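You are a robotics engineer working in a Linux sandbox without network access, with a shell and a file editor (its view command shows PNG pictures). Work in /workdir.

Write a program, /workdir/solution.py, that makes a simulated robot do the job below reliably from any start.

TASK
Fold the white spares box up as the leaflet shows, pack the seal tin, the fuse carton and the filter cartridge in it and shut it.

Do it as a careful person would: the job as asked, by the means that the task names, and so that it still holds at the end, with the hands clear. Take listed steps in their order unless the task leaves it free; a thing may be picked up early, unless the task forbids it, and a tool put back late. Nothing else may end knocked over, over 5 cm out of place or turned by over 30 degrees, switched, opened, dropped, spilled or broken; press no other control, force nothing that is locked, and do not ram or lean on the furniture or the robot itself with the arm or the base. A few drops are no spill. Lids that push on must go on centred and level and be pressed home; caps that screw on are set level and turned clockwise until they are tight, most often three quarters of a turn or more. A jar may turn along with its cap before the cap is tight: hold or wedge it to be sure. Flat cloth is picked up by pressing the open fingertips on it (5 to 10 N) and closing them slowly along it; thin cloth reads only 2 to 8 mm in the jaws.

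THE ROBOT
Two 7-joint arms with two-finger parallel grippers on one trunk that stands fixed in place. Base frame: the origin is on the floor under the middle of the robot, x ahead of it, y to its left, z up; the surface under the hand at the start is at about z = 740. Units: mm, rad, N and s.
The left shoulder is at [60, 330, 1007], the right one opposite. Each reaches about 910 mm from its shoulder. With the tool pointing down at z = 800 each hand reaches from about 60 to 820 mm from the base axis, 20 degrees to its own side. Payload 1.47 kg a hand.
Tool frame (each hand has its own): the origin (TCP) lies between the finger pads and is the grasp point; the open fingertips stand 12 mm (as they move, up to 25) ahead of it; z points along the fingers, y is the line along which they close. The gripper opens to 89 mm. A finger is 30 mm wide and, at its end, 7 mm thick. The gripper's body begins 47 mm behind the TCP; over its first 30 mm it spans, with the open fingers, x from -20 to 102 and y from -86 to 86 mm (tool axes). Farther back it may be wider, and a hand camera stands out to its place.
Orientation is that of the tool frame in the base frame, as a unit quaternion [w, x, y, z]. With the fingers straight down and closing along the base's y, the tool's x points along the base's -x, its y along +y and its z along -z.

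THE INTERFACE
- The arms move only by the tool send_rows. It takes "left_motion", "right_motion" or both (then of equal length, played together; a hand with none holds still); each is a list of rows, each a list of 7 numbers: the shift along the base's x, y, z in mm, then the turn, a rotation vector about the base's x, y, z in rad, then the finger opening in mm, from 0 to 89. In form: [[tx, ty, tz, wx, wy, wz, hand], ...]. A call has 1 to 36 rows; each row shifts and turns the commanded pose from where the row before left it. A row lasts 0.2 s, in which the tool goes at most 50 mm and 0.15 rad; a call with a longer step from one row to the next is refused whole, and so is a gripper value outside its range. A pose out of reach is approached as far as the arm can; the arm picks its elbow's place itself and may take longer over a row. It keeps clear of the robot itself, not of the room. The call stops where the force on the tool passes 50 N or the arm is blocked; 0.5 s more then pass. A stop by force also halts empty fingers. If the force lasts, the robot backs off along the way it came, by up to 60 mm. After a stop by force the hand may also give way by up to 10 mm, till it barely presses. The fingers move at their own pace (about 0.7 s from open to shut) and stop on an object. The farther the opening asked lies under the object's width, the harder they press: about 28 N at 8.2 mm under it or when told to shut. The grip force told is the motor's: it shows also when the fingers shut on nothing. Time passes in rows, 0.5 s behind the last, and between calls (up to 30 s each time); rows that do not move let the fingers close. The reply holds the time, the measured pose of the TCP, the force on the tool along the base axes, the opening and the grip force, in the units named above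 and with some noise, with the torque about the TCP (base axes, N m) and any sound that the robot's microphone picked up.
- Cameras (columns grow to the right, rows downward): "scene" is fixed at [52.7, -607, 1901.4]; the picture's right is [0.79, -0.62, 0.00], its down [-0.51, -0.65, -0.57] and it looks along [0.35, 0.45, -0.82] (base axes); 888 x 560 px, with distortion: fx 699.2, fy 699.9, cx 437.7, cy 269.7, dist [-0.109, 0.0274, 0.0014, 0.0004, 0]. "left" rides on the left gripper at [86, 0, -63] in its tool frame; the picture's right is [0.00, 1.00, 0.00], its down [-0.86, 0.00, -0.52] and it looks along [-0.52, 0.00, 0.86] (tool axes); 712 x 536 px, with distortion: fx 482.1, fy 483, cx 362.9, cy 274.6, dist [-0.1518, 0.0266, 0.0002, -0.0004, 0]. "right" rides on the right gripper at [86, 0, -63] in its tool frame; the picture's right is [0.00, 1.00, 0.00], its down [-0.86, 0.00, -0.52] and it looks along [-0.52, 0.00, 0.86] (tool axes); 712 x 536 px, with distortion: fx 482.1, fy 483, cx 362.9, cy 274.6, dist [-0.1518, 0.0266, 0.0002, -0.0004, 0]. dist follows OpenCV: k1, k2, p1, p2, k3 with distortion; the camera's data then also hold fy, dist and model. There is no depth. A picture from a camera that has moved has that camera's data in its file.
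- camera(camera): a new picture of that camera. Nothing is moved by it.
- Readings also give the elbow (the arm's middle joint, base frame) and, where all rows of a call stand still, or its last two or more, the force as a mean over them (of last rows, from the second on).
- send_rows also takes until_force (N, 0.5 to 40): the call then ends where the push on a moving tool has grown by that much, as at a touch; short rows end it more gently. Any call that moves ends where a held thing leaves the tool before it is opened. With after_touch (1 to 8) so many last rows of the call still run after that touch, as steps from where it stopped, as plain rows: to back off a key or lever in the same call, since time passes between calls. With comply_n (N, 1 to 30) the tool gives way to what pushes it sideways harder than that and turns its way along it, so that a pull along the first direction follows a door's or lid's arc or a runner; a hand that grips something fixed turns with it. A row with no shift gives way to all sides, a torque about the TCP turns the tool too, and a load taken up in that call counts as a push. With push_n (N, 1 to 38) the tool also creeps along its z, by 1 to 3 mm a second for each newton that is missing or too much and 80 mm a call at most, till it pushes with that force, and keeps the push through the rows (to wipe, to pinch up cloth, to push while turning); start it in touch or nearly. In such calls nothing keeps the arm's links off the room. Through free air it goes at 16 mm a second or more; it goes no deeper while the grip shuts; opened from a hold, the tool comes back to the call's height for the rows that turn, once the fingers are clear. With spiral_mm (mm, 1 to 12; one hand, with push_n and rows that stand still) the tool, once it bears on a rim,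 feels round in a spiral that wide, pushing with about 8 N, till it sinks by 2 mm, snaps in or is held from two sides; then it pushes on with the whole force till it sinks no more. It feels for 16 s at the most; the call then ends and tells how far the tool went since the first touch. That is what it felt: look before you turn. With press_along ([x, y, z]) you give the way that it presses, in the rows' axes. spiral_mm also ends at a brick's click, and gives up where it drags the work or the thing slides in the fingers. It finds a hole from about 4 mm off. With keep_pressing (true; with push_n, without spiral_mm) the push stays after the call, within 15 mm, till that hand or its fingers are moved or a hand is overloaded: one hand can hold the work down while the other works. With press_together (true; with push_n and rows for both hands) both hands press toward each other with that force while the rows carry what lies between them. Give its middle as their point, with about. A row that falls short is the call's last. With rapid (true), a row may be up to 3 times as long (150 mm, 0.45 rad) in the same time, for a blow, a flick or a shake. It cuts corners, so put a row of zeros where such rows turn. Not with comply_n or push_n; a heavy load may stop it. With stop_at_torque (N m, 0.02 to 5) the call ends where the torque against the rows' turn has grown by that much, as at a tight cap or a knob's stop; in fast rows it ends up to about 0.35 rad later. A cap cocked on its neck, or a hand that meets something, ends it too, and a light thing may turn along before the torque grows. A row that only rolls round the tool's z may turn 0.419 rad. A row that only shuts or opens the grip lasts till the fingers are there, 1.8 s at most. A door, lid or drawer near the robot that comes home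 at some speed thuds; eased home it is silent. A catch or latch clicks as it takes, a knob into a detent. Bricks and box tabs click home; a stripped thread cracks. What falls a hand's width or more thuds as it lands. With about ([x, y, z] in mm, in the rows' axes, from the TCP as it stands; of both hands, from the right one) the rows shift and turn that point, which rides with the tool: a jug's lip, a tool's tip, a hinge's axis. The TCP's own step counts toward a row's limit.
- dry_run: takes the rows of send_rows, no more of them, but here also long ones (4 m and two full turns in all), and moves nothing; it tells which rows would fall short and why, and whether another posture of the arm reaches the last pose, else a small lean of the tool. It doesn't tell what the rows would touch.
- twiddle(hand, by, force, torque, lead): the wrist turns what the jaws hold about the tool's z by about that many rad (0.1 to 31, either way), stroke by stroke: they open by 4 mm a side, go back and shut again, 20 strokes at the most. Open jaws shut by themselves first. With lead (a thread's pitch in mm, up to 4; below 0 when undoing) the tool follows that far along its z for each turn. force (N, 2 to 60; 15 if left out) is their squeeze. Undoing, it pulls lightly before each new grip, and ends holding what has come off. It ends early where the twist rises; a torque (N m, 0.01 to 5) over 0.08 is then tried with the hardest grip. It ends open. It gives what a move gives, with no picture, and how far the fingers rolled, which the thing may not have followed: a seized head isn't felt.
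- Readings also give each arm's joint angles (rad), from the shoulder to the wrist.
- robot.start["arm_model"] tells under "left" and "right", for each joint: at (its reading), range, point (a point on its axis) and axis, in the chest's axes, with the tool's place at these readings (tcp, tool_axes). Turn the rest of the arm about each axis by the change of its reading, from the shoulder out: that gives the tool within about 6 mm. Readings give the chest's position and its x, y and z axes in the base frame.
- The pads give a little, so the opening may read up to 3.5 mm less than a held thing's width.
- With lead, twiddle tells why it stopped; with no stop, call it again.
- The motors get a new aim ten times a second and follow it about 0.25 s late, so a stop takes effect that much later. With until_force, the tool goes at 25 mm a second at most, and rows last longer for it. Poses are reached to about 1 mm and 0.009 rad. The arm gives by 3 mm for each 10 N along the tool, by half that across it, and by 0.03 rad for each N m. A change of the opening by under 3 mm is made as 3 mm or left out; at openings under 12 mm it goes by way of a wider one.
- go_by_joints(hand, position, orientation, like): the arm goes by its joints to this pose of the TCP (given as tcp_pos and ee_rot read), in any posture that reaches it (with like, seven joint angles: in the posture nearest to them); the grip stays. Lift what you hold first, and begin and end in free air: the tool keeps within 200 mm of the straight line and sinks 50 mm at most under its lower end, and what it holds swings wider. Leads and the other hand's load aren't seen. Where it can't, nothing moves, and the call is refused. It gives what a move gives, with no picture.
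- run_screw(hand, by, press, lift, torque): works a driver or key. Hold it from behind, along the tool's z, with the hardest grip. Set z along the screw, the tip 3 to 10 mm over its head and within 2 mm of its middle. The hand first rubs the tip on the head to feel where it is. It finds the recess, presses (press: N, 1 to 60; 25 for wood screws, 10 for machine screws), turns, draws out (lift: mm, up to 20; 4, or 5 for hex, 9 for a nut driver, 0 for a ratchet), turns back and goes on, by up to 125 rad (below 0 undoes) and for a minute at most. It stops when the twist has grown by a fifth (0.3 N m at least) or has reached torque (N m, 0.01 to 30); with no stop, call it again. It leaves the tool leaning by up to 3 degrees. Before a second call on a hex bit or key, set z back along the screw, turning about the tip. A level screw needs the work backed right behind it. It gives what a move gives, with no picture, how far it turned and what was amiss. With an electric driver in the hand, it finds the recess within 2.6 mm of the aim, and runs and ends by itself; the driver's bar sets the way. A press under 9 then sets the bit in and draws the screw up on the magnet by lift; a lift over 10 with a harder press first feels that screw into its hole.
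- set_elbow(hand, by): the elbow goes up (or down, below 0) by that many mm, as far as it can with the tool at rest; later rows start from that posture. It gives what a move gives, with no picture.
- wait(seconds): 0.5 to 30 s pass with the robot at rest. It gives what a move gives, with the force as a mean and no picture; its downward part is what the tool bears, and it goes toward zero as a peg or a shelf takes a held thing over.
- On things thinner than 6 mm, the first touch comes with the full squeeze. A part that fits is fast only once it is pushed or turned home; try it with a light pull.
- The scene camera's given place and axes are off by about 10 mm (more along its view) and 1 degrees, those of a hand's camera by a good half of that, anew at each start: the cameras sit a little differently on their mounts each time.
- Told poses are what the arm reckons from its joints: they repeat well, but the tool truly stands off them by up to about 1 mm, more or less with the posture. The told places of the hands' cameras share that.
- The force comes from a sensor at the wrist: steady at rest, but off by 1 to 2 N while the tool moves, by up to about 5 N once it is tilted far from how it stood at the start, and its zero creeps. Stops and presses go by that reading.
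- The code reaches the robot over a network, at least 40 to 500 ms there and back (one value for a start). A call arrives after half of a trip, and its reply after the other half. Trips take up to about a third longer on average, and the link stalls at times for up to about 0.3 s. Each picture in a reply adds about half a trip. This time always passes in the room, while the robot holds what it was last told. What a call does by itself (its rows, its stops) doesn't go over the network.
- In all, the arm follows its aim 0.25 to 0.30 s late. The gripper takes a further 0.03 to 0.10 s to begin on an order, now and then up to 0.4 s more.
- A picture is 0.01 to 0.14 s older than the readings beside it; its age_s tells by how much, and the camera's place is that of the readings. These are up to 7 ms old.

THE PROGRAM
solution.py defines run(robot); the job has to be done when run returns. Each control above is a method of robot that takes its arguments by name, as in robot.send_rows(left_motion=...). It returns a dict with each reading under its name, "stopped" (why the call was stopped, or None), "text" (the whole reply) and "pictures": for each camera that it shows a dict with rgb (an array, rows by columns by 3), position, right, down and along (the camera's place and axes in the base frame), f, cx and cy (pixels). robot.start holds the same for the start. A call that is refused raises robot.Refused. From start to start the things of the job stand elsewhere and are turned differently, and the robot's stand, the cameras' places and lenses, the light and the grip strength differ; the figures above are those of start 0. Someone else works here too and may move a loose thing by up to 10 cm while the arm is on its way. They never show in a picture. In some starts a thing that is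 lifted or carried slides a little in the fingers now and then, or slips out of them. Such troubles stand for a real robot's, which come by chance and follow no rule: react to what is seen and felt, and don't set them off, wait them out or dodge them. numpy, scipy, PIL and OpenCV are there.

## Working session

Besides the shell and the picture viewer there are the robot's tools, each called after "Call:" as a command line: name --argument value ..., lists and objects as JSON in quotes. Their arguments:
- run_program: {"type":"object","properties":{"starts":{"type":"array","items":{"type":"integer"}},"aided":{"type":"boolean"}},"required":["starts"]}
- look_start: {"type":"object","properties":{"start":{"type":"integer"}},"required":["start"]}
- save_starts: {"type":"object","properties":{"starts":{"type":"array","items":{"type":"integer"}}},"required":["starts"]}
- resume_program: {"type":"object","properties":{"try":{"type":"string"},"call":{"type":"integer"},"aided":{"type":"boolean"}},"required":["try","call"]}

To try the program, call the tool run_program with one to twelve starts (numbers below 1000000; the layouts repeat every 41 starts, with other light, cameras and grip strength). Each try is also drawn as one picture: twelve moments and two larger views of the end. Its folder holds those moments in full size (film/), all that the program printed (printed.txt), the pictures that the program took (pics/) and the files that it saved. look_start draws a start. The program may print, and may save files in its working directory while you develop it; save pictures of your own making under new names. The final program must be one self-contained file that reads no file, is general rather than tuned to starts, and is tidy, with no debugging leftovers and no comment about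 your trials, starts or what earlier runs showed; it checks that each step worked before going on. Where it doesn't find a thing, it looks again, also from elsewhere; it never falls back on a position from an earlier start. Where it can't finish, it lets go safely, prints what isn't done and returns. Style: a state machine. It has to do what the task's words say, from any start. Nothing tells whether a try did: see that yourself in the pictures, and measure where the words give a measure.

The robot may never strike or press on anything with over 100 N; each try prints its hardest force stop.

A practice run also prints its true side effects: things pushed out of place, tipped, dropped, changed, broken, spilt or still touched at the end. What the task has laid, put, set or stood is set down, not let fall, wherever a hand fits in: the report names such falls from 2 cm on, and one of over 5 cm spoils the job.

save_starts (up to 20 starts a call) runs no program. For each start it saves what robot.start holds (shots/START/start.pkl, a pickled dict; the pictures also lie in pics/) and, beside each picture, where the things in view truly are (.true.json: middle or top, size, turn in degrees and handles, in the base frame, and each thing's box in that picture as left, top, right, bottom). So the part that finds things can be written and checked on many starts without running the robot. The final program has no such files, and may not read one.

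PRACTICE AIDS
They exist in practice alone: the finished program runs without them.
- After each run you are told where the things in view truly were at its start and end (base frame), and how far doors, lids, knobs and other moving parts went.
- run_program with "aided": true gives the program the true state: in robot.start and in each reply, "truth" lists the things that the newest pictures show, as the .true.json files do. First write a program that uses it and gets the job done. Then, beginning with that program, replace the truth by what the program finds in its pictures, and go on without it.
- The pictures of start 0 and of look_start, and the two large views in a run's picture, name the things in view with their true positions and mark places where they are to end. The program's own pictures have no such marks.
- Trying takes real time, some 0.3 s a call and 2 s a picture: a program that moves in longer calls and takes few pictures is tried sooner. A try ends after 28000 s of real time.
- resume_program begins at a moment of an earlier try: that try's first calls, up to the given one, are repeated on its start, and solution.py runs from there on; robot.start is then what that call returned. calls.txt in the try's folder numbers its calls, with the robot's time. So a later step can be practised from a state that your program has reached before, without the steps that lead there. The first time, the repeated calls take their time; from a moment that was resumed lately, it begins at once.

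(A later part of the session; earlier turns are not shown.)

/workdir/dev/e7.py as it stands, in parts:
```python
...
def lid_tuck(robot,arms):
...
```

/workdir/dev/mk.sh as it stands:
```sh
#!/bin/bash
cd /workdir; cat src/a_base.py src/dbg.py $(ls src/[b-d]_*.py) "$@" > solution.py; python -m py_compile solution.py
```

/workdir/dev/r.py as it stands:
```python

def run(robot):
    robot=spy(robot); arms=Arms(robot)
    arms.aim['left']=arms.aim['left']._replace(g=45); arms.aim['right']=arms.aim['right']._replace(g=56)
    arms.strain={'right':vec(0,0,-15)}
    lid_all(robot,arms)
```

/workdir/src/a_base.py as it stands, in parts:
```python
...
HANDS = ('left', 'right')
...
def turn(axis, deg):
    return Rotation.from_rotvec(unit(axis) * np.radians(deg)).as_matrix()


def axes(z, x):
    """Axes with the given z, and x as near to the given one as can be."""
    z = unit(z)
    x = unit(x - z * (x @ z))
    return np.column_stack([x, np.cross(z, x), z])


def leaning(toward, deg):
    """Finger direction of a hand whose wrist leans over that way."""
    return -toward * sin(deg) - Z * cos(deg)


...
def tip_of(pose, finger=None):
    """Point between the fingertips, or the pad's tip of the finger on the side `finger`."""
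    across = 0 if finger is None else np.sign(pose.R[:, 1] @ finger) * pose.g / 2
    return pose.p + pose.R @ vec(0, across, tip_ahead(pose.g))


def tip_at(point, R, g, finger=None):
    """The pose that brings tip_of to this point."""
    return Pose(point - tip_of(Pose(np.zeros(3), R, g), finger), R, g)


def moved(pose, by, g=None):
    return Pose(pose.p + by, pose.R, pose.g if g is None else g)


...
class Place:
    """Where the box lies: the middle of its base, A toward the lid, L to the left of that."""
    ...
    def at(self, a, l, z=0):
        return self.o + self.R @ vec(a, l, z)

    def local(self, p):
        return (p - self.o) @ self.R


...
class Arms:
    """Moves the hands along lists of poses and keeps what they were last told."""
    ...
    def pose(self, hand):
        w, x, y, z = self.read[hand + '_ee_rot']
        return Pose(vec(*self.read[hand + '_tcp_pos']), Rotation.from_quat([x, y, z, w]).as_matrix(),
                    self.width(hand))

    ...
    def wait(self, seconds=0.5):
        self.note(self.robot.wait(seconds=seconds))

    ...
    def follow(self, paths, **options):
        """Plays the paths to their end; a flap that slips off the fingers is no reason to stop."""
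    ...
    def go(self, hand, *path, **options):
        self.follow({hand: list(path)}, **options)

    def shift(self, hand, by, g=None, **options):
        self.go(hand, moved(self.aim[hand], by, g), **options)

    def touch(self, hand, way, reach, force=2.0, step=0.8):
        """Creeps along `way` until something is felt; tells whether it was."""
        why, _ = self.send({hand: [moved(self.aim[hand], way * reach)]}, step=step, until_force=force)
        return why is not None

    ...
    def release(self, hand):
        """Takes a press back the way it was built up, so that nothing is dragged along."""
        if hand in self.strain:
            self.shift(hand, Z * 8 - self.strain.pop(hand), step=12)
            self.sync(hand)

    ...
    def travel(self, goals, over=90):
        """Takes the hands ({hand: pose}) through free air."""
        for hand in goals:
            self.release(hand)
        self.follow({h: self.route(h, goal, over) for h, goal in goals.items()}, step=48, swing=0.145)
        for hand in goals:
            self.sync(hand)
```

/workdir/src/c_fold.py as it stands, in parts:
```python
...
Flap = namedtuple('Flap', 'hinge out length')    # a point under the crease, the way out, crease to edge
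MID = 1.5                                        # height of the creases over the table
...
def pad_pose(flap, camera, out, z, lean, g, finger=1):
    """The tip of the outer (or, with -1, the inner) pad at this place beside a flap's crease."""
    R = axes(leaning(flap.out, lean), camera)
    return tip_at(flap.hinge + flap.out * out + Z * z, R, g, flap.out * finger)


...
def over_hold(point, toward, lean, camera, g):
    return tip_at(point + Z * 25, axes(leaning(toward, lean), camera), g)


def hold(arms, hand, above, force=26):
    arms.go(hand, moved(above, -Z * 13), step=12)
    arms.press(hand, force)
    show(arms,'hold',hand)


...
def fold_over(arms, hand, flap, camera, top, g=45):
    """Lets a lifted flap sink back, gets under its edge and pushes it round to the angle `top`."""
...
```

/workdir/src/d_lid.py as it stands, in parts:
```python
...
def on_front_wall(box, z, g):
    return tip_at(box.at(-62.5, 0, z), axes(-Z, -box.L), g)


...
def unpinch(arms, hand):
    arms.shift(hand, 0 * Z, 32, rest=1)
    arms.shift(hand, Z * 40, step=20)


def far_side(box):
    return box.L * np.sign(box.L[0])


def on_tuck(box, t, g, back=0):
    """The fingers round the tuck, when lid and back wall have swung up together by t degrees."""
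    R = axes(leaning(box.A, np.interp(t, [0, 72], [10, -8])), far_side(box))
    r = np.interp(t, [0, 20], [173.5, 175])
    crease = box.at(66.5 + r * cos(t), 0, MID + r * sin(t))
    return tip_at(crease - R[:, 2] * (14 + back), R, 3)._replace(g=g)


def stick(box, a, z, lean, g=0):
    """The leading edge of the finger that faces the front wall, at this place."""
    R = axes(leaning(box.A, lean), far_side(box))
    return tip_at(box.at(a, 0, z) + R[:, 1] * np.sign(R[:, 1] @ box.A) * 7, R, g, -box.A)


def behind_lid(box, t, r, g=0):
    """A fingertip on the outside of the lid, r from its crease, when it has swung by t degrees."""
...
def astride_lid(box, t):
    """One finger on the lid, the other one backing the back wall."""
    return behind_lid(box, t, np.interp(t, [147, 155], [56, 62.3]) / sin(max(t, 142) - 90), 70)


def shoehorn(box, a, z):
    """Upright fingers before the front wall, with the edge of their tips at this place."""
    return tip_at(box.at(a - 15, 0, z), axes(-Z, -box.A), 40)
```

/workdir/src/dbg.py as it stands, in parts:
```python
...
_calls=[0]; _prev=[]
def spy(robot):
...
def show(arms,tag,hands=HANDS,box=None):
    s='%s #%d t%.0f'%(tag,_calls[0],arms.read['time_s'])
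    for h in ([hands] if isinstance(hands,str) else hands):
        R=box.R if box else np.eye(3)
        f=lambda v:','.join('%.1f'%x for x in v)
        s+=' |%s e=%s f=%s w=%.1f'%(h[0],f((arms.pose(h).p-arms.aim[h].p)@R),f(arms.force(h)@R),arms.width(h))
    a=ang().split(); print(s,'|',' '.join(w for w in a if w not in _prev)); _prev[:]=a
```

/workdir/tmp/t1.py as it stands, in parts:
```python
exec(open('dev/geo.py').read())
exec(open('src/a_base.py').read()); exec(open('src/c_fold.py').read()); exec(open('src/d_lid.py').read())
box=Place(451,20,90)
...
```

Call:
resume_program --try "031_start0" --call 184 --aided true

```text
start 0: the program ran to its end; ended at 432 s after 19 calls; force stops 0; side effects: spares box front is still touched; spares box inner is still touched; picture: runs/041_start0/film.png
truly, at the start (base frame, mm): white spares box middle [449.0, 150.0, 741.0], turned -84.0 degrees; seal tin middle [550.0, -46.0, 750.0], turned 47.0 degrees; white spares box inside top [450.0, 151.0, 743.0], turned -84.0 degrees; fuse carton middle [438.0, -118.0, 750.0], turned -50.0 degrees; filter cartridge middle [510.0, -211.0, 750.0], turned -146.0 degrees; white spares box front wall middle [357.0, 141.0, 741.0], turned to -0.0 degrees (shut 90.0, open 0.0); white spares box left side middle [438.0, 257.0, 741.0], turned to -0.0 degrees (shut 90.0, open 0.0); white spares box back wall middle [540.0, 160.0, 741.0], turned to -0.0 degrees (shut 90.0, open 0.0); white spares box wall top middle [328.0, 138.0, 741.0], turned to -0.0 degrees (shut 90.0, open 0.0); white spares box right side middle [460.0, 44.0, 741.0], turned to -0.0 degrees (shut 90.0, open 0.0); white spares box left front ear middle [346.0, 247.0, 741.0], turned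 to -0.0 degrees (shut 90.0, open 0.0); white spares box inner wall middle [300.0, 135.0, 741.0], turned to -0.0 degrees (shut 90.0, open 0.0); white spares box right front ear middle [368.0, 35.0, 741.0], turned to -0.0 degrees (shut 90.0, open 0.0); white spares box left back ear middle [529.0, 266.0, 741.0], turned to 0.0 degrees (shut 90.0, open 0.0); white spares box right back ear middle [551.0, 53.0, 741.0], turned to 0.0 degrees (shut 90.0, open 0.0); white spares box lid middle [627.0, 169.0, 741.0], turned to -0.0 degrees (shut 90.0, open 0.0)
truly, at the end (base frame, mm): white spares box middle [451.0, 21.0, 742.0], turned 0.0 degrees; seal tin middle [418.0, 7.0, 753.0], turned 137.0 degrees; white spares box inside top [451.0, 22.0, 743.0], turned 0.0 degrees; fuse carton middle [450.0, 54.0, 753.0], turned 0.0 degrees; filter cartridge middle [486.0, 6.0, 753.0], turned -55.0 degrees; white spares box wall top middle [451.0, -43.0, 793.0], turned to 85.3 degrees (shut 90.0, open 0.0); white spares box inner wall middle [451.0, -40.0, 768.0], turned to 95.2 degrees (shut 90.0, open 0.0); white spares box front wall middle [451.0, -46.0, 767.0], turned to 89.6 degrees (shut 90.0, open 0.0); white spares box right front ear middle [503.0, -43.0, 767.0], turned to 89.6 degrees (shut 90.0, open 0.0); white spares box lid flap middle [451.0, 243.0, 842.0], turned to 47.5 degrees (shut 90.0, open 0.0); white spares box right side middle [532.0, 21.0, 767.0], turned to 89.6 degrees (shut 90.0, open 0.0); white spares box left side middle [369.0, 21.0, 767.0], turned to 89.0 degrees (shut 90.0, open 0.0); white spares box left back ear middle [397.0, 89.0, 767.0], turned to 79.7 degrees (shut 90.0, open 0.0); white spares box lid middle [451.0, 188.0, 788.0],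 turned to 18.8 degrees (shut 90.0, open 0.0); white spares box right lid wing middle [528.0, 180.0, 805.0], turned to 90.6 degrees (shut 90.0, open 0.0); white spares box left lid wing middle [374.0, 180.0, 805.0], turned to 90.7 degrees (shut 90.0, open 0.0)
truly, parts that move: white spares box front wall turns from 90 (shut) to 0 (open) degrees: -0 at the start, -0 to 90.5 on the way, 89.6 at the end; white spares box left side turns from 90 (shut) to 0 (open) degrees: -0 at the start, -0 to 91.3 on the way, 89 at the end; white spares box back wall turns from 90 (shut) to 0 (open) degrees: -0 at the start, -0.1 to 42 on the way, 14.4 at the end; white spares box wall top turns from 90 (shut) to 0 (open) degrees: -0 at the start, -0 to 88 on the way, 85.3 at the end; white spares box right side turns from 90 (shut) to 0 (open) degrees: -0 at the start, -0 to 91.3 on the way, 89.6 at the end; white spares box left front ear turns from 90 (shut) to 0 (open) degrees: -0 at the start, -0 to -0 on the way, -0 at the end; white spares box inner wall turns from 90 (shut) to 0 (open) degrees: -0 at the start, -0 to 95.2 on the way, 95.2 at the end; white spares box right front ear turns from 90 (shut) to 0 (open) degrees: -0 at the start, -0 to 89.6 on the way, 89.6 at the end
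sunk #1 t401 |l e=0.1,-0.2,-0.1 f=0.1,-0.8,0.2 w=44.5 | LBE=79 LLW=91 LS=91 LF=19 RBE=82 RLW=91 RS=91 @451,19,90
over #2 t404 |l e=0.5,1.9,-0.2 f=0.2,2.9,0.1 w=29.6 | LF=111
tuck round #4 t407 |l e=0.5,0.7,-1.0 f=-0.9,-0.3,0.2 w=44.9 |r e=0.0,-0.1,0.0 f=-2.0,2.5,26.1 w=58.1 | LF=57
tuck held #6 t409 |l e=0.9,-0.5,0.5 f=-0.1,0.2,4.3 w=2.7 |r e=0.1,-0.1,0.0 f=-1.6,2.1,26.2 w=58.1 | LF=80
   STOP 8 stopped in row 2 (right hand): the held thing left the tool; the commanded pose is now the
pinch #12 t420 |r e=-0.6,0.1,-0.5 f=-1.8,-0.4,0.8 w=9.8 | FW=90 WT=88 @451,20,90
swing30 #13 t422 |l e=0.7,0.1,0.1 f=0.6,0.1,-0.5 w=2.7 |r e=-0.1,0.2,-0.4 f=-1.4,-0.3,0.6 w=9.8 | BW=17 LBE=80 LS=89 lid=15 LF=54 RS=90 @451,21,90 TILT1
swing60 #14 t424 |l e=1.0,0.0,-0.2 f=-0.6,0.3,-3.7 w=2.7 |r e=0.5,-0.2,1.2 f=0.2,-0.2,3.1 w=10.5 | BW=24 LBE=81 lid=44 LF=24 RBE=83 @451,23,90 TILT4
swing72 #15 t426 |l e=1.1,0.1,0.3 f=-0.5,0.1,-2.6 w=2.7 |r e=-0.0,0.5,-0.2 f=-0.0,0.2,2.0 w=10.5 | BW=42 LBE=85 lid=37 LF=16 RBE=86 WT=86 @450,22,90 TILT3
swing35 #16 t428 |l e=0.2,0.2,0.8 f=-2.5,-0.2,-1.1 w=2.7 |r e=0.4,0.3,-0.2 f=1.7,-0.2,0.9 w=9.8 | BW=20 LBE=80 lid=20 LF=48 RBE=82 @451,22,90 TILT1
open #17 t430 |l e=1.1,-0.4,0.3 f=-1.0,0.2,0.2 w=49.9 |r e=-0.3,0.1,-0.5 f=-0.1,-0.6,0.7 w=9.8 | BW=14 lid=19 WT=85 @451,20,90
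free #18 t431 |l e=1.0,0.1,1.2 f=-0.9,0.2,0.1 w=49.9 |r e=-0.2,0.2,-0.5 f=0.6,-0.5,0.8 w=9.8 | @451,21,90
```

```bash
cd /workdir; head -16 runs/041_start0/printed.txt | cut -c1-220
```

```text
sunk #1 t401 |l e=0.1,-0.2,-0.1 f=0.1,-0.8,0.2 w=44.5 | LBE=79 LLW=91 LS=91 LF=19 RBE=82 RLW=91 RS=91 @451,19,90
over #2 t404 |l e=0.5,1.9,-0.2 f=0.2,2.9,0.1 w=29.6 | LF=111
tuck round #4 t407 |l e=0.5,0.7,-1.0 f=-0.9,-0.3,0.2 w=44.9 |r e=0.0,-0.1,0.0 f=-2.0,2.5,26.1 w=58.1 | LF=57
tuck held #6 t409 |l e=0.9,-0.5,0.5 f=-0.1,0.2,4.3 w=2.7 |r e=0.1,-0.1,0.0 f=-1.6,2.1,26.2 w=58.1 | LF=80
   STOP 8 stopped in row 2 (right hand): the held thing left the tool; the commanded pose is now the
pinch #12 t420 |r e=-0.6,0.1,-0.5 f=-1.8,-0.4,0.8 w=9.8 | FW=90 WT=88 @451,20,90
swing30 #13 t422 |l e=0.7,0.1,0.1 f=0.6,0.1,-0.5 w=2.7 |r e=-0.1,0.2,-0.4 f=-1.4,-0.3,0.6 w=9.8 | BW=17 LBE=80 LS=89 lid=15 LF=54 RS=90 @451,21,90 TILT1
swing60 #14 t424 |l e=1.0,0.0,-0.2 f=-0.6,0.3,-3.7 w=2.7 |r e=0.5,-0.2,1.2 f=0.2,-0.2,3.1 w=10.5 | BW=24 LBE=81 lid=44 LF=24 RBE=83 @451,23,90 TILT4
swing72 #15 t426 |l e=1.1,0.1,0.3 f=-0.5,0.1,-2.6 w=2.7 |r e=-0.0,0.5,-0.2 f=-0.0,0.2,2.0 w=10.5 | BW=42 LBE=85 lid=37 LF=16 RBE=86 WT=86 @450,22,90 TILT3
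swing35 #16 t428 |l e=0.2,0.2,0.8 f=-2.5,-0.2,-1.1 w=2.7 |r e=0.4,0.3,-0.2 f=1.7,-0.2,0.9 w=9.8 | BW=20 LBE=80 lid=20 LF=48 RBE=82 @451,22,90 TILT1
open #17 t430 |l e=1.1,-0.4,0.3 f=-1.0,0.2,0.2 w=49.9 |r e=-0.3,0.1,-0.5 f=-0.1,-0.6,0.7 w=9.8 | BW=14 lid=19 WT=85 @451,20,90
free #18 t431 |l e=1.0,0.1,1.2 f=-0.9,0.2,0.1 w=49.9 |r e=-0.2,0.2,-0.5 f=0.6,-0.5,0.8 w=9.8 | @451,21,90
```

```bash
cd /workdir; python - <<'E'
s=open('src/d_lid.py').read()
a=s.index("def on_tuck"); b=s.index("def stick")
s=s[:a]+'''def on_wing(box, side, t, g, back=0):
    """The hand round a wing of the lid, when lid and back wall have swung up together by t degrees."""
    swing = turn(-box.L, t)
    R = swing @ axes(leaning(box.A, 45), box.A)
    point = box.at(66.5, 0, MID) + swing @ (box.A * 108 + box.L * side * 75 + Z * 21)
    return tip_at(point - R[:, 2] * back, R, 3)._replace(g=g)


'''+s[b:]
open('src/d_lid.py','w').write(s)
E
cat >> dev/e7.py <<'E'
def lid_all(robot,arms):
    box=Place(451,19.5,90); cam=far_side(box); flap=Flap(box.at(237,0),box.A,42)
    fold_over(arms,'left',flap,cam,100)
    arms.go('left',pad_pose(flap,cam,30,45,15,45),pad_pose(flap,cam,32,70,15,45),step=14)
    arms.travel({'right':moved(on_front_wall(box,70,32),-box.L*55),'left':on_wing(box,1,0,30,55)},over=75)
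    arms.follow({'right':[moved(on_front_wall(box,31,32),-box.L*55)],'left':[on_wing(box,1,0,30)]},step=12)
    arms.follow({'left':[on_wing(box,1,0,0)],'right':[moved(on_front_wall(box,31,0),-box.L*55)]},rest=2)
    show(arms,'pinched',HANDS,box)
    arms.go('left',*(on_wing(box,1,t,0) for t in (10,20,30,40,50,58,64)),step=12,swing=0.1)
    show(arms,'top',HANDS,box)
    arms.go('left',*(on_wing(box,1,t,0) for t in (55,45,35,27)),step=12,swing=0.1)
    arms.go('left',on_wing(box,1,27,30),rest=1)
    arms.go('left',on_wing(box,1,27,30,60),step=15)
    show(arms,'free',HANDS,box)
    unpinch(arms,'right')
    above=over_hold(box.at(-58.5,0,57),-box.A,35,-box.L,0)
    arms.travel({'right':above,'left':stick(box,268,70,45)},over=170); hold(arms,'right',above,22); print('MARK',_calls[0])
    robot.camera(camera='left')
    arms.go('left',stick(box,240,48,45),behind_lid(box,24,102),step=15)
    show(arms,'under',HANDS,box)
    arms.go('left',*(behind_lid(box,t,100) for t in (35,45,60,75,90)),step=16)
    show(arms,'lid90',HANDS,box)
    arms.go('left',behind_lid(box,95,90,25),behind_lid(box,100,80,50),*(astride_lid(box,t) for t in (110,120,130,140)),step=12)
    show(arms,'lid140',HANDS,box); robot.camera(camera='scene')
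    arms.release('right'); arms.shift('right',-box.A*60+Z*10)
    arms.go('left',*(astride_lid(box,t) for t in (148,155)),step=8)
    show(arms,'lid155',HANDS,box); print('MARK',_calls[0])
    lid_tuck(robot,arms)
E
dev/mk.sh dev/e7.py dev/r.py
```

```text
(no output)
```

Call:
resume_program --try "031_start0" --call 184 --aided true

```text
start 0: the program ran to its end; ended at 498 s after 51 calls; force stops 0; side effects: spares box lid is still touched; picture: runs/042_start0/film.png
truly, at the start (base frame, mm): white spares box middle [449.0, 150.0, 741.0], turned -84.0 degrees; seal tin middle [550.0, -46.0, 750.0], turned 47.0 degrees; white spares box inside top [450.0, 151.0, 743.0], turned -84.0 degrees; fuse carton middle [438.0, -118.0, 750.0], turned -50.0 degrees; filter cartridge middle [510.0, -211.0, 750.0], turned -146.0 degrees; white spares box front wall middle [357.0, 141.0, 741.0], turned to -0.0 degrees (shut 90.0, open 0.0); white spares box left side middle [438.0, 257.0, 741.0], turned to -0.0 degrees (shut 90.0, open 0.0); white spares box back wall middle [540.0, 160.0, 741.0], turned to -0.0 degrees (shut 90.0, open 0.0); white spares box wall top middle [328.0, 138.0, 741.0], turned to -0.0 degrees (shut 90.0, open 0.0); white spares box right side middle [460.0, 44.0, 741.0], turned to -0.0 degrees (shut 90.0, open 0.0); white spares box left front ear middle [346.0, 247.0, 741.0], turned to -0.0 degrees (shut 90.0, open 0.0); white spares box inner wall middle [300.0, 135.0, 741.0], turned to -0.0 degrees (shut 90.0, open 0.0); white spares box right front ear middle [368.0, 35.0, 741.0], turned to -0.0 degrees (shut 90.0, open 0.0); white spares box left back ear middle [529.0, 266.0, 741.0], turned to 0.0 degrees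 (shut 90.0, open 0.0); white spares box right back ear middle [551.0, 53.0, 741.0], turned to 0.0 degrees (shut 90.0, open 0.0); white spares box lid middle [627.0, 169.0, 741.0], turned to -0.0 degrees (shut 90.0, open 0.0)
truly, at the end (base frame, mm): white spares box middle [452.0, 3.0, 741.0], turned 0.0 degrees; seal tin middle [419.0, -12.0, 753.0], turned 137.0 degrees; fuse carton middle [452.0, 38.0, 753.0], turned 0.0 degrees; filter cartridge middle [488.0, -12.0, 753.0], turned -56.0 degrees; white spares box lid flap middle [452.0, -46.0, 868.0], turned to 15.4 degrees (shut 90.0, open 0.0); white spares box lid middle [452.0, 25.0, 827.0], turned to 63.0 degrees (shut 90.0, open 0.0); white spares box wall top middle [452.0, -60.0, 793.0], turned to 85.5 degrees (shut 90.0, open 0.0); white spares box left lid wing middle [375.0, 12.0, 813.0], turned to 90.1 degrees (shut 90.0, open 0.0); white spares box right lid wing middle [529.0, 12.0, 813.0], turned to 90.1 degrees (shut 90.0, open 0.0); white spares box inner wall middle [452.0, -57.0, 768.0], turned to 93.6 degrees (shut 90.0, open 0.0); white spares box front wall middle [452.0, -64.0, 767.0], turned to 89.4 degrees (shut 90.0, open 0.0); white spares box right front ear middle [505.0, -61.0, 767.0], turned to 89.6 degrees (shut 90.0, open 0.0); white spares box left side middle [370.0, 3.0, 767.0], turned to 89.1 degrees (shut 90.0, open 0.0); white spares box back wall middle [453.0, 73.0, 767.0], turned to 82.9 degrees (shut 90.0, open 0.0); white spares box right side middle [534.0, 3.0, 767.0], turned to 89.1 degrees (shut 90.0, open 0.0); white spares box left back ear middle [399.0, 67.0, 767.0], turned to 89.1 degrees (shut 90.0, open 0.0)
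truly, parts that move: white spares box front wall turns from 90 (shut) to 0 (open) degrees: -0 at the start, -0 to 90.5 on the way, 89.4 at the end; white spares box left side turns from 90 (shut) to 0 (open) degrees: -0 at the start, -0 to 91.3 on the way, 89.1 at the end; white spares box back wall turns from 90 (shut) to 0 (open) degrees: -0 at the start, -0.1 to 90.5 on the way, 82.9 at the end; white spares box wall top turns from 90 (shut) to 0 (open) degrees: -0 at the start, -0 to 87.4 on the way, 85.5 at the end; white spares box right side turns from 90 (shut) to 0 (open) degrees: -0 at the start, -0 to 91.3 on the way, 89.1 at the end; white spares box left front ear turns from 90 (shut) to 0 (open) degrees: -0 at the start, -0 to -0 on the way, -0 at the end; white spares box inner wall turns from 90 (shut) to 0 (open) degrees: -0 at the start, -0 to 94.8 on the way, 93.6 at the end; white spares box right front ear turns from 90 (shut) to 0 (open) degrees: -0 at the start, -0 to 90 on the way, 89.6 at the end
,0.9 f=-0.8,-0.1,0.3 w=30.0 |r e=-0.6,-0.0,0.4 f=0.3,-0.5,1.0 w=9.8 | BW=21 LBE=80 lid=5 RBE=82 WT=84 @451,20,90
hold #19 t439 |r e=0.0,0.0,0.0 f=1.0,-0.1,20.7 w=0.0 | 
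MARK 19
under #21 t441 |l e=0.7,0.3,0.4 f=1.1,-1.7,1.6 w=0.0 |r e=0.2,0.0,0.0 f=0.1,-1.1,20.4 w=0.0 | BW=20 IW=95 lid=9 LF=54 RFE=90
lid90 #22 t445 |l e=0.4,0.6,0.5 f=0.1,-1.4,0.2 w=0.0 |r e=-1.3,0.1,0.1 f=-0.3,-1.4,20.7 w=0.0 | BW=60 IW=94 LBE=87 lid=41 LF=49 WT=85 TILT2
lid140 #23 t448 |l e=0.9,0.3,1.3 f=1.8,0.6,4.5 w=70.6 |r e=-0.7,0.1,0.1 f=-0.7,-0.5,22.4 w=0.0 | BW=90 LBE=90 lid=47 LF=23 RBE=90
lid155 #27 t453 |l e=0.7,0.3,-0.1 f=-0.4,-0.5,2.2 w=69.8 |r e=0.4,-0.4,0.7 f=0.4,-0.2,0.5 w=0.0 | FW=89 lid=64 LF=34 RS=89 WT=86 @452,17,90
MARK 27
push(-90, 70) #31 t460 |l e=0.9,0.3,0.3 f=-0.8,-0.8,1.8 w=69.8 |r e=0.2,0.7,-0.1 f=0.8,-0.7,0.8 w=40.6 | LS=89 lid=63
push(-82, 70) #32 t461 |l e=1.4,0.0,1.6 f=1.4,0.1,4.8 w=71.0 |r e=-1.9,0.8,-1.2 f=-2.5,0.2,0.3 w=40.6 | BW=87 LBE=89 lid=65 LF=41 RBE=89 RLW=90
push(-77, 66) #33 t462 |l e=1.2,-0.1,2.0 f=1.6,0.3,6.0 w=71.4 |r e=-3.0,0.5,-0.8 f=-3.9,-1.0,-0.1 w=40.6 | BW=84 lid=68 LF=47
push(-73, 62) #34 t464 |l e=1.5,0.0,2.8 f=2.1,0.7,6.6 w=71.8 |r e=-3.2,0.8,-1.6 f=-4.2,-1.3,-0.4 w=40.6 | lid=67 LF=56
push(-66, 57) #35 t465 |l e=1.7,-0.3,3.9 f=2.9,1.6,8.6 w=72.5 |r e=-3.4,0.9,-1.6 f=-4.9,-1.5,-1.7 w=40.6 | lid=66 LF=71 @453,18,90
push(-60, 57) #36 t466 |l e=2.2,-0.5,4.7 f=3.8,2.0,10.2 w=73.3 |r e=-4.0,0.8,-2.4 f=-5.3,-1.3,-1.9 w=40.6 | BW=83 FW=90 lid=65 LF=78
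push(-52, 57) #37 t468 |l e=3.1,-1.1,5.3 f=4.4,1.8,10.9 w=72.5 |r e=-3.0,1.3,-2.1 f=-3.9,-1.4,-2.0 w=40.6 | lid=64 LF=93
lid160 None #39 t470 |l e=2.0,-1.4,5.1 f=3.2,0.6,10.4 w=72.2 |r e=-1.9,1.8,-1.8 f=-2.7,-0.5,-1.4 w=40.6 | BW=85 LLW=90 lid=67 LF=100
lid165 None #40 t471 |l e=1.5,-2.2,5.5 f=2.3,-0.2,10.6 w=72.2 |r e=-1.5,1.7,-1.6 f=-2.2,-0.6,-1.5 w=40.6 | lid=71 LF=102
   STOP 41 stopped in row 5 (left hand): the held thing left the tool; the commanded pose is now the 
off #42 t474 |l e=0.6,0.2,0.6 f=-0.3,-0.4,1.7 w=69.0 |r e=-0.1,-0.4,0.4 f=0.5,-0.4,0.5 w=40.6 | BW=90 FW=89 LBE=90 LS=89 lid=74 LF=55 RBE=90 @452,12,90
MARK 42
left off #44 t477 |l e=-0.1,0.1,0.3 f=-1.1,-0.7,0.4 w=69.0 |r e=0.1,-0.3,0.4 f=0.4,-0.6,1.0 w=40.6 | lid=73 LF=56 @452,13,90
pressed z57.1 #47 t484 |l e=-1.5,-0.3,0.0 f=-1.7,1.2,3.6 w=0.0 | BW=87 FW=90 LBE=89 lid=91 LF=7 RS=89 @452,3,90
off #48 t486 |l e=0.4,-0.2,-0.7 f=-0.9,0.2,0.4 w=0.0 | BW=83 lid=63 LF=15
off #51 t497 |l e=0.3,-0.2,-0.9 f=-0.9,0.1,0.6 w=0.0 | FW=89
```

```bash
cd /workdir; head -12 runs/042_start0/printed.txt | cut -c1-220
```

```text
sunk #1 t401 |l e=-0.4,0.0,-0.7 f=0.1,-0.8,0.1 w=44.9 | LBE=79 LLW=91 LS=91 LF=19 RBE=82 RLW=91 RS=91 @451,19,90
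over #2 t404 |l e=0.4,2.8,-0.3 f=1.0,2.4,-0.1 w=37.8 | LF=99
   STOP 4 stopped in row 2 (right hand): the held thing left the tool; the commanded pose is now the
pinched #8 t416 |l e=-0.2,0.9,0.6 f=0.1,0.2,0.6 w=2.7 |r e=-0.5,-0.0,0.3 f=-1.0,-1.4,0.9 w=9.8 | FW=90 LLW=90 LF=50 WT=87 @451,20,90
top #9 t420 |l e=1.9,1.2,0.3 f=2.6,2.9,-0.5 w=2.7 |r e=-2.0,-0.8,0.5 f=-2.6,-1.9,2.0 w=9.8 | BW=56 LBE=87 LS=89 lid=8 LF=49 RBE=87 RS=89 WT=85 @451,19,90 TILT1
free #12 t426 |l e=-0.2,0.6,0.9 f=-0.8,-0.1,0.3 w=30.0 |r e=-0.6,-0.0,0.4 f=0.3,-0.5,1.0 w=9.8 | BW=21 LBE=80 lid=5 RBE=82 WT=84 @451,20,90
hold #19 t439 |r e=0.0,0.0,0.0 f=1.0,-0.1,20.7 w=0.0 | 
MARK 19
under #21 t441 |l e=0.7,0.3,0.4 f=1.1,-1.7,1.6 w=0.0 |r e=0.2,0.0,0.0 f=0.1,-1.1,20.4 w=0.0 | BW=20 IW=95 lid=9 LF=54 RFE=90
lid90 #22 t445 |l e=0.4,0.6,0.5 f=0.1,-1.4,0.2 w=0.0 |r e=-1.3,0.1,0.1 f=-0.3,-1.4,20.7 w=0.0 | BW=60 IW=94 LBE=87 lid=41 LF=49 WT=85 TILT2
lid140 #23 t448 |l e=0.9,0.3,1.3 f=1.8,0.6,4.5 w=70.6 |r e=-0.7,0.1,0.1 f=-0.7,-0.5,22.4 w=0.0 | BW=90 LBE=90 lid=47 LF=23 RBE=90
lid155 #27 t453 |l e=0.7,0.3,-0.1 f=-0.4,-0.5,2.2 w=69.8 |r e=0.4,-0.4,0.7 f=0.4,-0.2,0.5 w=0.0 | FW=89 lid=64 LF=34 RS=89 WT=86 @452,17,90
```

```bash
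cd /workdir; python - <<'E'
s=open('src/d_lid.py').read()
a=s.index("def shoehorn")
s=s[:a]+'''def thumb(box, a, z, lean, edge=1):
    """Fingers before the front wall, with the inner (or, with -1, outer) edge of their tips at this place."""
    R = axes(leaning(-box.A, lean), -box.A)
    return tip_at(box.at(a, 0, z) + R[:, 0] * 15 * edge, R, 40)
'''
open('src/d_lid.py','w').write(s)
E
cat >> dev/e7.py <<'E'
def lid_close(robot,arms):
    box=Place(451,20,90)
    arms.go('left',stick(box,240,48,45),behind_lid(box,24,102),step=15)
    show(arms,'under',HANDS,box)
    arms.go('left',*(behind_lid(box,t,r) for t,r in ((35,100),(45,100),(60,90),(75,75),(90,60))),step=16)
    show(arms,'lid90',HANDS,box)
    arms.go('left',behind_lid(box,95,65,25),behind_lid(box,100,70,50),*(astride_lid(box,t) for t in (110,120,132)),step=12)
    show(arms,'lid132',HANDS,box)
    arms.release('right'); arms.go('right',thumb(box,-110,85,30),thumb(box,-115,115,12),step=20)
    show(arms,'left',HANDS,box)
    arms.go('left',*(astride_lid(box,t) for t in (140,148,155)),step=8)
    show(arms,'lid155',HANDS,box); print('MARK',_calls[0])
    robot.camera(camera='right');robot.camera(camera='left')
    for w in ([(-76,115),(-66.5,95)],[(-62,88)],[(-55,83)],[(-47,80)],[(-40,79)]):
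        arms.go('right',*(thumb(box,*p,12) for p in w),step=8)
        show(arms,'push%s'%(w[-1],),HANDS,box)
    robot.camera(camera='right')
    for t,p in ((159,(-41,71)),(163,(-42,63)),(167,(-43,55))):
        arms.follow({'left':[astride_lid(box,t)],'right':[thumb(box,*p,12)]},step=4)
        show(arms,'lid%d'%t,HANDS,box)
    arms.go('right',thumb(box,-62,59,12),thumb(box,-85,62,12),step=10)
    show(arms,'off',HANDS,box); print('MARK',_calls[0]); robot.camera(camera='right')
    arms.shift('left',Z*45+box.A*15,step=10); arms.wait(1)
    show(arms,'left off',HANDS,box); robot.camera(camera='scene')
    arms.travel({'right':thumb(box,-25,100,0),'left':moved(arms.aim['left'],box.A*80+Z*30)},over=100)
    arms.touch('right',-Z,52,force=18,step=4)
    show(arms,'pressed z%.1f'%box.local(tip_of(arms.pose('right')))[2],'right',box)
    arms.shift('right',Z*60,step=10)
    show(arms,'off','right',box)
    arms.wait(10); robot.camera(camera='scene'); robot.camera(camera='right')
    show(arms,'off','right',box)
E
cat > dev/r.py <<'E'

def run(robot):
    robot=spy(robot); arms=Arms(robot)
    arms.aim['left']=arms.aim['left']._replace(g=30); arms.aim['right']=arms.aim['right']._replace(g=0)
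    box=Place(451,20,90)
    unpinch(arms,'right')
    above=thumb(box,-63.5,78,40,-1)
    arms.travel({'right':above,'left':stick(box,268,70,45)},over=170); hold(arms,'right',above,20); print('MARK',_calls[0])
    lid_close(robot,arms)
E
dev/mk.sh dev/e7.py dev/r.py; sed -n '194,198p' runs/042_start0/calls.txt
```

```text
194 422.3 s send_rows
195 424.0 s send_rows
196 425.6 s send_rows
197 427.2 s send_rows
198 428.5 s send_rows
```

Call:
resume_program --try "042_start0" --call 196 --aided true

```text
start 0: the program ran to its end; ended at 492 s after 34 calls; force stops 0; side effects: none; picture: runs/043_start0/film.png
truly, at the start (base frame, mm): white spares box middle [449.0, 150.0, 741.0], turned -84.0 degrees; seal tin middle [550.0, -46.0, 750.0], turned 47.0 degrees; white spares box inside top [450.0, 151.0, 743.0], turned -84.0 degrees; fuse carton middle [438.0, -118.0, 750.0], turned -50.0 degrees; filter cartridge middle [510.0, -211.0, 750.0], turned -146.0 degrees; white spares box front wall middle [357.0, 141.0, 741.0], turned to -0.0 degrees (shut 90.0, open 0.0); white spares box left side middle [438.0, 257.0, 741.0], turned to -0.0 degrees (shut 90.0, open 0.0); white spares box back wall middle [540.0, 160.0, 741.0], turned to -0.0 degrees (shut 90.0, open 0.0); white spares box wall top middle [328.0, 138.0, 741.0], turned to -0.0 degrees (shut 90.0, open 0.0); white spares box right side middle [460.0, 44.0, 741.0], turned to -0.0 degrees (shut 90.0, open 0.0); white spares box left front ear middle [346.0, 247.0, 741.0], turned to -0.0 degrees (shut 90.0, open 0.0); white spares box inner wall middle [300.0, 135.0, 741.0], turned to -0.0 degrees (shut 90.0, open 0.0); white spares box right front ear middle [368.0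, 35.0, 741.0], turned to -0.0 degrees (shut 90.0, open 0.0); white spares box left back ear middle [529.0, 266.0, 741.0], turned to 0.0 degrees (shut 90.0, open 0.0); white spares box right back ear middle [551.0, 53.0, 741.0], turned to 0.0 degrees (shut 90.0, open 0.0); white spares box lid middle [627.0, 169.0, 741.0], turned to -0.0 degrees (shut 90.0, open 0.0)
truly, at the end (base frame, mm): white spares box middle [452.0, -106.0, 741.0], turned -1.0 degrees; seal tin middle [418.0, -120.0, 753.0], turned 137.0 degrees; white spares box inside top [452.0, -104.0, 743.0], turned -1.0 degrees; fuse carton middle [452.0, -73.0, 753.0], turned 0.0 degrees; filter cartridge middle [487.0, -120.0, 753.0], turned -57.0 degrees; white spares box lid middle [453.0, 39.0, 815.0], turned to 32.4 degrees (shut 90.0, open 0.0); white spares box left lid wing middle [376.0, 26.0, 828.0], turned to 89.8 degrees (shut 90.0, open 0.0); white spares box right lid wing middle [530.0, 24.0, 828.0], turned to 90.1 degrees (shut 90.0, open 0.0); white spares box left back ear middle [399.0, -38.0, 768.0], turned to 82.0 degrees (shut 90.0, open 0.0); white spares box back wall middle [453.0, -16.0, 752.0], turned to 25.3 degrees (shut 90.0, open 0.0); white spares box right back ear middle [506.0, -40.0, 768.0], turned to 82.1 degrees (shut 90.0, open 0.0); white spares box left side middle [370.0, -105.0, 767.0], turned to 88.9 degrees (shut 90.0, open 0.0); white spares box right side middle [534.0, -107.0, 767.0], turned to 88.9 degrees (shut 90.0, open 0.0); white spares box wall top middle [451.0, -170.0, 793.0], turned to 85.2 degrees (shut 90.0, open 0.0); white spares box inner wall middle [451.0, -166.0, 768.0], turned to 94.0 degrees (shut 90.0, open 0.0); white spares box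 front wall middle [451.0, -173.0, 767.0], turned to 89.4 degrees (shut 90.0, open 0.0)
truly, parts that move: white spares box front wall turns from 90 (shut) to 0 (open) degrees: -0 at the start, -0 to 90.3 on the way, 89.4 at the end; white spares box left side turns from 90 (shut) to 0 (open) degrees: -0 at the start, -0 to 91.3 on the way, 88.9 at the end; white spares box back wall turns from 90 (shut) to 0 (open) degrees: -0 at the start, -0.1 to 56.6 on the way, 25.3 at the end; white spares box wall top turns from 90 (shut) to 0 (open) degrees: -0 at the start, -0 to 87.4 on the way, 85.2 at the end; white spares box right side turns from 90 (shut) to 0 (open) degrees: -0 at the start, -0 to 91.3 on the way, 88.9 at the end; white spares box left front ear turns from 90 (shut) to 0 (open) degrees: -0 at the start, -0 to 89.6 on the way, 89.6 at the end; white spares box inner wall turns from 90 (shut) to 0 (open) degrees: -0 at the start, -0 to 94 on the way, 94 at the end; white spares box right front ear turns from 90 (shut) to 0 (open) degrees: -0 at the start, -0 to 89.6 on the way, 89.6 at the end
hold #5 t437 |r e=0.0,0.0,0.0 f=-1.2,0.1,14.4 w=41.0 | FW=90 LLW=90 LS=89 lid=5 LF=49 RBE=82 RLW=91 RS=89 WT=84 @454,21,90
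MARK 5
under #6 t439 |l e=0.2,0.3,0.8 f=1.1,-1.3,1.5 w=0.0 |r e=0.1,-0.1,-0.2 f=-0.1,2.7,19.1 w=41.3 | BW=20 lid=10 LF=54
lid90 #7 t442 |l e=-1.3,0.2,0.9 f=-0.1,-1.2,1.1 w=0.0 |r e=0.1,-0.3,-0.2 f=0.2,2.4,18.9 w=41.3 | BW=46 LBE=86 lid=69 LF=50 RBE=86
lid132 #8 t446 |l e=2.8,-2.2,3.5 f=5.6,0.2,8.1 w=73.3 |r e=-0.1,-0.3,-0.2 f=-0.2,2.0,18.8 w=41.3 | BW=57 LBE=95 lid=64 RBE=95 RLW=90 WT=85 @454,20,90
   STOP 9 stopped in row 2 (right hand): the held thing left the tool; the commanded pose is now the
left #11 t450 |l e=-0.8,-0.3,0.0 f=-0.6,-1.0,0.4 w=69.0 |r e=-0.4,-0.1,0.5 f=0.2,-0.3,0.4 w=39.8 | BW=37 FW=89 LBE=85 lid=43 LF=49 RBE=85 @452,-85,90
lid155 #12 t452 |l e=-0.8,0.1,-0.3 f=-0.6,-0.8,0.5 w=69.0 |r e=-0.1,0.4,-0.0 f=0.2,-0.5,0.5 w=39.8 | BW=34 LBE=84 RBE=84 @452,-103,89
MARK 12
push(-66.5, 95) #15 t456 |l e=-0.5,-0.0,0.0 f=-0.5,-0.8,0.6 w=69.0 |r e=-0.4,0.5,0.3 f=0.3,-0.5,0.8 w=39.8 | IW=94 lid=42
push(-62, 88) #16 t457 |l e=-0.5,-0.0,0.0 f=-0.5,-0.8,0.5 w=69.0 |r e=-0.1,-0.0,0.4 f=0.3,-0.7,0.9 w=39.8 | 
push(-55, 83) #17 t458 |l e=-0.5,-0.0,0.0 f=-0.5,-0.8,0.5 w=69.0 |r e=-0.3,0.2,0.2 f=0.3,-0.6,0.7 w=39.8 | 
push(-47, 80) #18 t460 |l e=-0.4,-0.0,0.0 f=-0.5,-0.8,0.6 w=69.0 |r e=-0.3,0.2,0.2 f=0.2,-0.3,0.8 w=39.8 | 
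push(-40, 79) #19 t461 |l e=-0.5,-0.0,0.0 f=-0.6,-0.8,0.6 w=69.0 |r e=-0.5,0.5,-0.1 f=0.4,-0.4,0.6 w=39.8 | 
lid159 #21 t463 |l e=-0.1,-0.2,-0.1 f=-0.6,-0.9,0.8 w=69.0 |r e=0.2,0.1,0.4 f=0.2,-0.6,0.7 w=39.8 | BW=33 lid=43
lid163 #22 t464 |l e=0.1,-0.1,0.3 f=-0.9,-0.8,0.6 w=69.0 |r e=0.1,0.4,0.3 f=0.2,-0.3,0.7 w=39.8 | 
lid167 #23 t466 |l e=-0.3,0.2,0.3 f=-0.2,-1.3,1.6 w=69.0 |r e=0.1,-0.4,0.2 f=0.2,-0.5,0.5 w=39.8 | BW=30 LBE=83 lid=46 RBE=83 @452,-106,89
off #24 t468 |l e=-0.2,0.1,0.5 f=-0.5,-0.9,1.0 w=69.0 |r e=0.0,0.4,-0.1 f=0.4,-0.2,0.5 w=39.8 | 
MARK 24
left off #27 t472 |l e=-0.2,0.6,-0.0 f=-0.8,-0.7,0.5 w=69.0 |r e=0.1,0.3,-0.1 f=0.4,-0.4,0.7 w=39.8 | BW=31 lid=40
pressed z48.0 #30 t478 |r e=0.0,-0.4,-0.1 f=0.4,-0.5,0.7 w=39.8 | BW=25 LBE=82 lid=32 LF=49 RBE=82
off #31 t480 |r e=-0.9,0.2,0.0 f=0.4,-0.5,0.6 w=39.8 | 
off #34 t491 |r e=-0.9,0.2,-0.3 f=0.3,-0.6,0.7 w=39.8 | FW=89
```

```bash
cd /workdir; head -8 runs/043_start0/printed.txt | cut -c1-220
```

```text
hold #5 t437 |r e=0.0,0.0,0.0 f=-1.2,0.1,14.4 w=41.0 | FW=90 LLW=90 LS=89 lid=5 LF=49 RBE=82 RLW=91 RS=89 WT=84 @454,21,90
MARK 5
under #6 t439 |l e=0.2,0.3,0.8 f=1.1,-1.3,1.5 w=0.0 |r e=0.1,-0.1,-0.2 f=-0.1,2.7,19.1 w=41.3 | BW=20 lid=10 LF=54
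lid90 #7 t442 |l e=-1.3,0.2,0.9 f=-0.1,-1.2,1.1 w=0.0 |r e=0.1,-0.3,-0.2 f=0.2,2.4,18.9 w=41.3 | BW=46 LBE=86 lid=69 LF=50 RBE=86
lid132 #8 t446 |l e=2.8,-2.2,3.5 f=5.6,0.2,8.1 w=73.3 |r e=-0.1,-0.3,-0.2 f=-0.2,2.0,18.8 w=41.3 | BW=57 LBE=95 lid=64 RBE=95 RLW=90 WT=85 @454,20,90
   STOP 9 stopped in row 2 (right hand): the held thing left the tool; the commanded pose is now the
left #11 t450 |l e=-0.8,-0.3,0.0 f=-0.6,-1.0,0.4 w=69.0 |r e=-0.4,-0.1,0.5 f=0.2,-0.3,0.4 w=39.8 | BW=37 FW=89 LBE=85 lid=43 LF=49 RBE=85 @452,-85,90
lid155 #12 t452 |l e=-0.8,0.1,-0.3 f=-0.6,-0.8,0.5 w=69.0 |r e=-0.1,0.4,-0.0 f=0.2,-0.5,0.5 w=39.8 | BW=34 LBE=84 RBE=84 @452,-103,89
```

```bash
cd /workdir; python - <<'E'
s=open('dev/e7.py').read()
s=s.replace("((35,100),(45,100),(60,90),(75,75),(90,60))","((35,100),(45,102),(60,106),(75,110),(90,112),(100,112))")
s=s.replace("""    arms.go('left',behind_lid(box,95,65,25),behind_lid(box,100,70,50),*(astride_lid(box,t) for t in (110,120,132)),step=12)
""","""    arms.go('left',behind_lid(box,102,90,25),behind_lid(box,104,70,50),behind_lid(box,106,65,70),step=12)
    show(arms,'lid106',HANDS,box)
    arms.go('left',*(astride_lid(box,t) for t in (120,132)),step=12)
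""")
open('dev/e7.py','w').write(s)
E
dev/mk.sh dev/e7.py dev/r.py
```

```text
(no output)
```

Call:
resume_program --try "042_start0" --call 196 --aided true

```text
start 0: the program ran to its end; ended at 496 s after 37 calls; force stops 0; side effects: none; picture: runs/044_start0/film.png
truly, at the start (base frame, mm): white spares box middle [449.0, 150.0, 741.0], turned -84.0 degrees; seal tin middle [550.0, -46.0, 750.0], turned 47.0 degrees; white spares box inside top [450.0, 151.0, 743.0], turned -84.0 degrees; fuse carton middle [438.0, -118.0, 750.0], turned -50.0 degrees; filter cartridge middle [510.0, -211.0, 750.0], turned -146.0 degrees; white spares box front wall middle [357.0, 141.0, 741.0], turned to -0.0 degrees (shut 90.0, open 0.0); white spares box left side middle [438.0, 257.0, 741.0], turned to -0.0 degrees (shut 90.0, open 0.0); white spares box back wall middle [540.0, 160.0, 741.0], turned to -0.0 degrees (shut 90.0, open 0.0); white spares box wall top middle [328.0, 138.0, 741.0], turned to -0.0 degrees (shut 90.0, open 0.0); white spares box right side middle [460.0, 44.0, 741.0], turned to -0.0 degrees (shut 90.0, open 0.0); white spares box left front ear middle [346.0, 247.0, 741.0], turned to -0.0 degrees (shut 90.0, open 0.0); white spares box inner wall middle [300.0, 135.0, 741.0], turned to -0.0 degrees (shut 90.0, open 0.0); white spares box right front ear middle [368.0, 35.0, 741.0], turned to -0.0 degrees (shut 90.0, open 0.0); white spares box left back ear middle [529.0, 266.0, 741.0], turned to 0.0 degrees (shut 90.0, open 0.0); white spares box right back ear middle [551.0, 53.0, 741.0], turned to 0.0 degrees (shut 90.0, open 0.0); white spares box lid middle [627.0, 169.0, 741.0], turned to -0.0 degrees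 (shut 90.0, open 0.0)
truly, at the end (base frame, mm): white spares box middle [451.0, 20.0, 741.0], turned 0.0 degrees; white spares box wall top middle [451.0, -43.0, 793.0], turned to 85.9 degrees (shut 90.0, open 0.0); white spares box lid middle [451.0, 27.0, 789.0], turned to 95.3 degrees (shut 90.0, open 0.0); white spares box inner wall middle [451.0, -40.0, 768.0], turned to 93.3 degrees (shut 90.0, open 0.0); white spares box front wall middle [451.0, -47.0, 767.0], turned to 89.5 degrees (shut 90.0, open 0.0); white spares box lid flap middle [451.0, -35.0, 765.0], turned to 84.4 degrees (shut 90.0, open 0.0); white spares box right front ear middle [503.0, -44.0, 767.0], turned to 89.6 degrees (shut 90.0, open 0.0); white spares box back wall middle [452.0, 88.0, 767.0], turned to 87.7 degrees (shut 90.0, open 0.0); white spares box left lid wing middle [374.0, 26.0, 770.0], turned to 89.7 degrees (shut 90.0, open 0.0); white spares box right lid wing middle [528.0, 25.0, 770.0], turned to 89.7 degrees (shut 90.0, open 0.0); white spares box left side middle [370.0, 21.0, 767.0], turned to 89.8 degrees (shut 90.0, open 0.0); white spares box right side middle [533.0, 20.0, 767.0], turned to 89.8 degrees (shut 90.0, open 0.0); white spares box right back ear middle [505.0, 83.0, 767.0], turned to 89.7 degrees (shut 90.0, open 0.0); worn seal middle [422.0, 388.0, 745.0], turned 90.0 degrees; new seal middle [492.0, 513.0, 820.0], turned 90.0 degrees; box leaflet middle [779.0, -237.0, 873.0], turned -91.0 degrees
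truly, parts that move: white spares box front wall turns from 90 (shut) to 0 (open) degrees: -0 at the start, -0 to 90.5 on the way, 89.5 at the end; white spares box left side turns from 90 (shut) to 0 (open) degrees: -0 at the start, -0 to 89.8 on the way, 89.8 at the end; white spares box back wall turns from 90 (shut) to 0 (open) degrees: -0 at the start, -0 to 90.5 on the way, 87.7 at the end; white spares box wall top turns from 90 (shut) to 0 (open) degrees: -0 at the start, -0 to 85.9 on the way, 85.9 at the end; white spares box right side turns from 90 (shut) to 0 (open) degrees: -0 at the start, -0 to 89.8 on the way, 89.8 at the end; white spares box left front ear turns from 90 (shut) to 0 (open) degrees: -0 at the start, -0 to 90.5 on the way, 89.6 at the end; white spares box inner wall turns from 90 (shut) to 0 (open) degrees: -0 at the start, -0 to 96.3 on the way, 93.3 at the end; white spares box right front ear turns from 90 (shut) to 0 (open) degrees: -0 at the start, -0 to 90.1 on the way, 89.6 at the end
K 6
under #7 t440 |l e=0.6,-0.3,0.2 f=1.4,-1.8,1.5 w=0.0 |r e=0.0,0.0,-0.1 f=-0.3,0.1,19.7 w=41.0 | LLW=90 lid=9 LF=53 WT=86
lid90 #8 t444 |l e=-0.1,0.3,1.0 f=-0.2,-0.4,0.3 w=0.0 |r e=-0.5,0.3,-0.1 f=-0.1,0.2,19.7 w=41.0 | lid=38 LF=49 @452,20,90 TILT1
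lid106 #9 t447 |l e=0.9,0.2,1.1 f=-0.2,-1.0,1.2 w=69.8 |r e=-0.1,0.4,-0.1 f=0.1,0.0,19.8 w=41.0 | BW=77 IW=93 LBE=89 lid=37 RBE=89
lid132 #10 t448 |l e=0.3,0.2,0.9 f=0.3,-0.2,1.3 w=69.8 |r e=-0.1,0.4,-0.1 f=0.2,0.0,19.8 w=41.0 | BW=90 LBE=90 lid=40 LF=49 RBE=90
   STOP 11 stopped in row 2 (right hand): the held thing left the tool; the commanded pose is now the
left #13 t453 |l e=0.7,-0.3,1.3 f=-0.3,-0.9,1.7 w=70.6 |r e=0.3,0.1,0.6 f=0.5,-0.4,0.5 w=39.8 | FW=89 LS=89 lid=38 RLW=91 RS=89 @452,18,90
lid155 #14 t455 |l e=1.0,-0.2,2.2 f=0.0,-1.4,1.8 w=70.6 |r e=0.3,-0.1,0.5 f=0.5,-0.4,0.6 w=39.8 | IW=93 lid=61 @452,16,90
MARK 14
push(-66.5, 95) #17 t459 |l e=1.3,0.1,0.7 f=-0.8,-0.9,0.3 w=69.8 |r e=-0.3,-0.2,0.2 f=0.1,-1.0,1.5 w=39.8 | FW=89 lid=64 LF=58 RFE=90 @452,18,90
push(-62, 88) #18 t460 |l e=1.5,-0.3,1.0 f=-0.1,-1.1,0.3 w=70.6 |r e=0.2,0.4,-0.3 f=-1.1,-0.0,1.8 w=39.8 | BW=89 lid=67 LF=67 RLW=90 @452,22,90
push(-55, 83) #19 t461 |l e=1.6,-0.7,1.0 f=2.2,-0.6,0.7 w=71.0 |r e=-0.4,-0.1,-0.1 f=-2.2,0.4,1.9 w=39.8 | BW=88 LBE=89 lid=68 LF=84 RBE=89 @452,21,90
push(-47, 80) #20 t463 |l e=1.9,-0.9,1.0 f=3.0,-0.7,0.7 w=71.0 |r e=-0.9,-0.1,0.6 f=-3.1,-0.7,1.9 w=39.8 | BW=87 lid=69 LF=101
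push(-40, 79) #21 t464 |l e=2.1,-1.0,1.0 f=3.2,-1.1,0.3 w=71.0 |r e=-1.2,-0.0,0.5 f=-3.6,-0.2,1.7 w=39.8 | BW=86 LF=116
lid159 #23 t466 |l e=1.7,-1.5,2.9 f=2.7,-0.5,3.3 w=71.0 |r e=-0.3,-0.2,1.0 f=-2.8,-0.3,2.0 w=39.8 | lid=72 LF=118
lid163 #24 t467 |l e=1.9,-1.7,3.3 f=2.6,-0.5,3.6 w=71.0 |r e=-0.2,-0.0,0.2 f=-2.6,-1.2,1.3 w=39.8 | lid=76
lid167 #25 t469 |l e=1.7,-1.6,4.8 f=3.0,0.2,6.4 w=71.4 |r e=0.3,-0.3,3.5 f=-3.1,2.2,8.3 w=40.6 | FW=90 lid=78
   STOP 26 stopped in row 4 (left hand): the held thing left the tool; the commanded pose is now the 
off #27 t471 |l e=0.7,-1.3,3.4 f=-0.5,-0.2,1.4 w=70.6 |r e=-0.2,0.4,0.1 f=0.3,-0.2,0.6 w=39.8 | FW=89 lid=79 LF=94 RS=89 @451,20,90
MARK 27
left off #30 t476 |l e=0.4,-1.4,2.8 f=-1.1,-0.7,0.5 w=69.8 |r e=-0.1,0.3,0.1 f=0.5,-0.4,0.6 w=39.8 | LS=89 @451,19,90
pressed z48.9 #33 t482 |r e=-0.4,-0.3,0.6 f=0.3,0.3,3.6 w=39.8 | BW=88 FW=90 LS=90 lid=95 LF=84 RBE=90 RS=90 @451,20,90
off #34 t484 |r e=-0.9,-0.1,-0.3 f=0.5,-0.2,0.6 w=39.8 | 
off #37 t495 |r e=-1.0,-0.1,-0.4 f=0.6,-0.3,0.3 w=39.8 |
```

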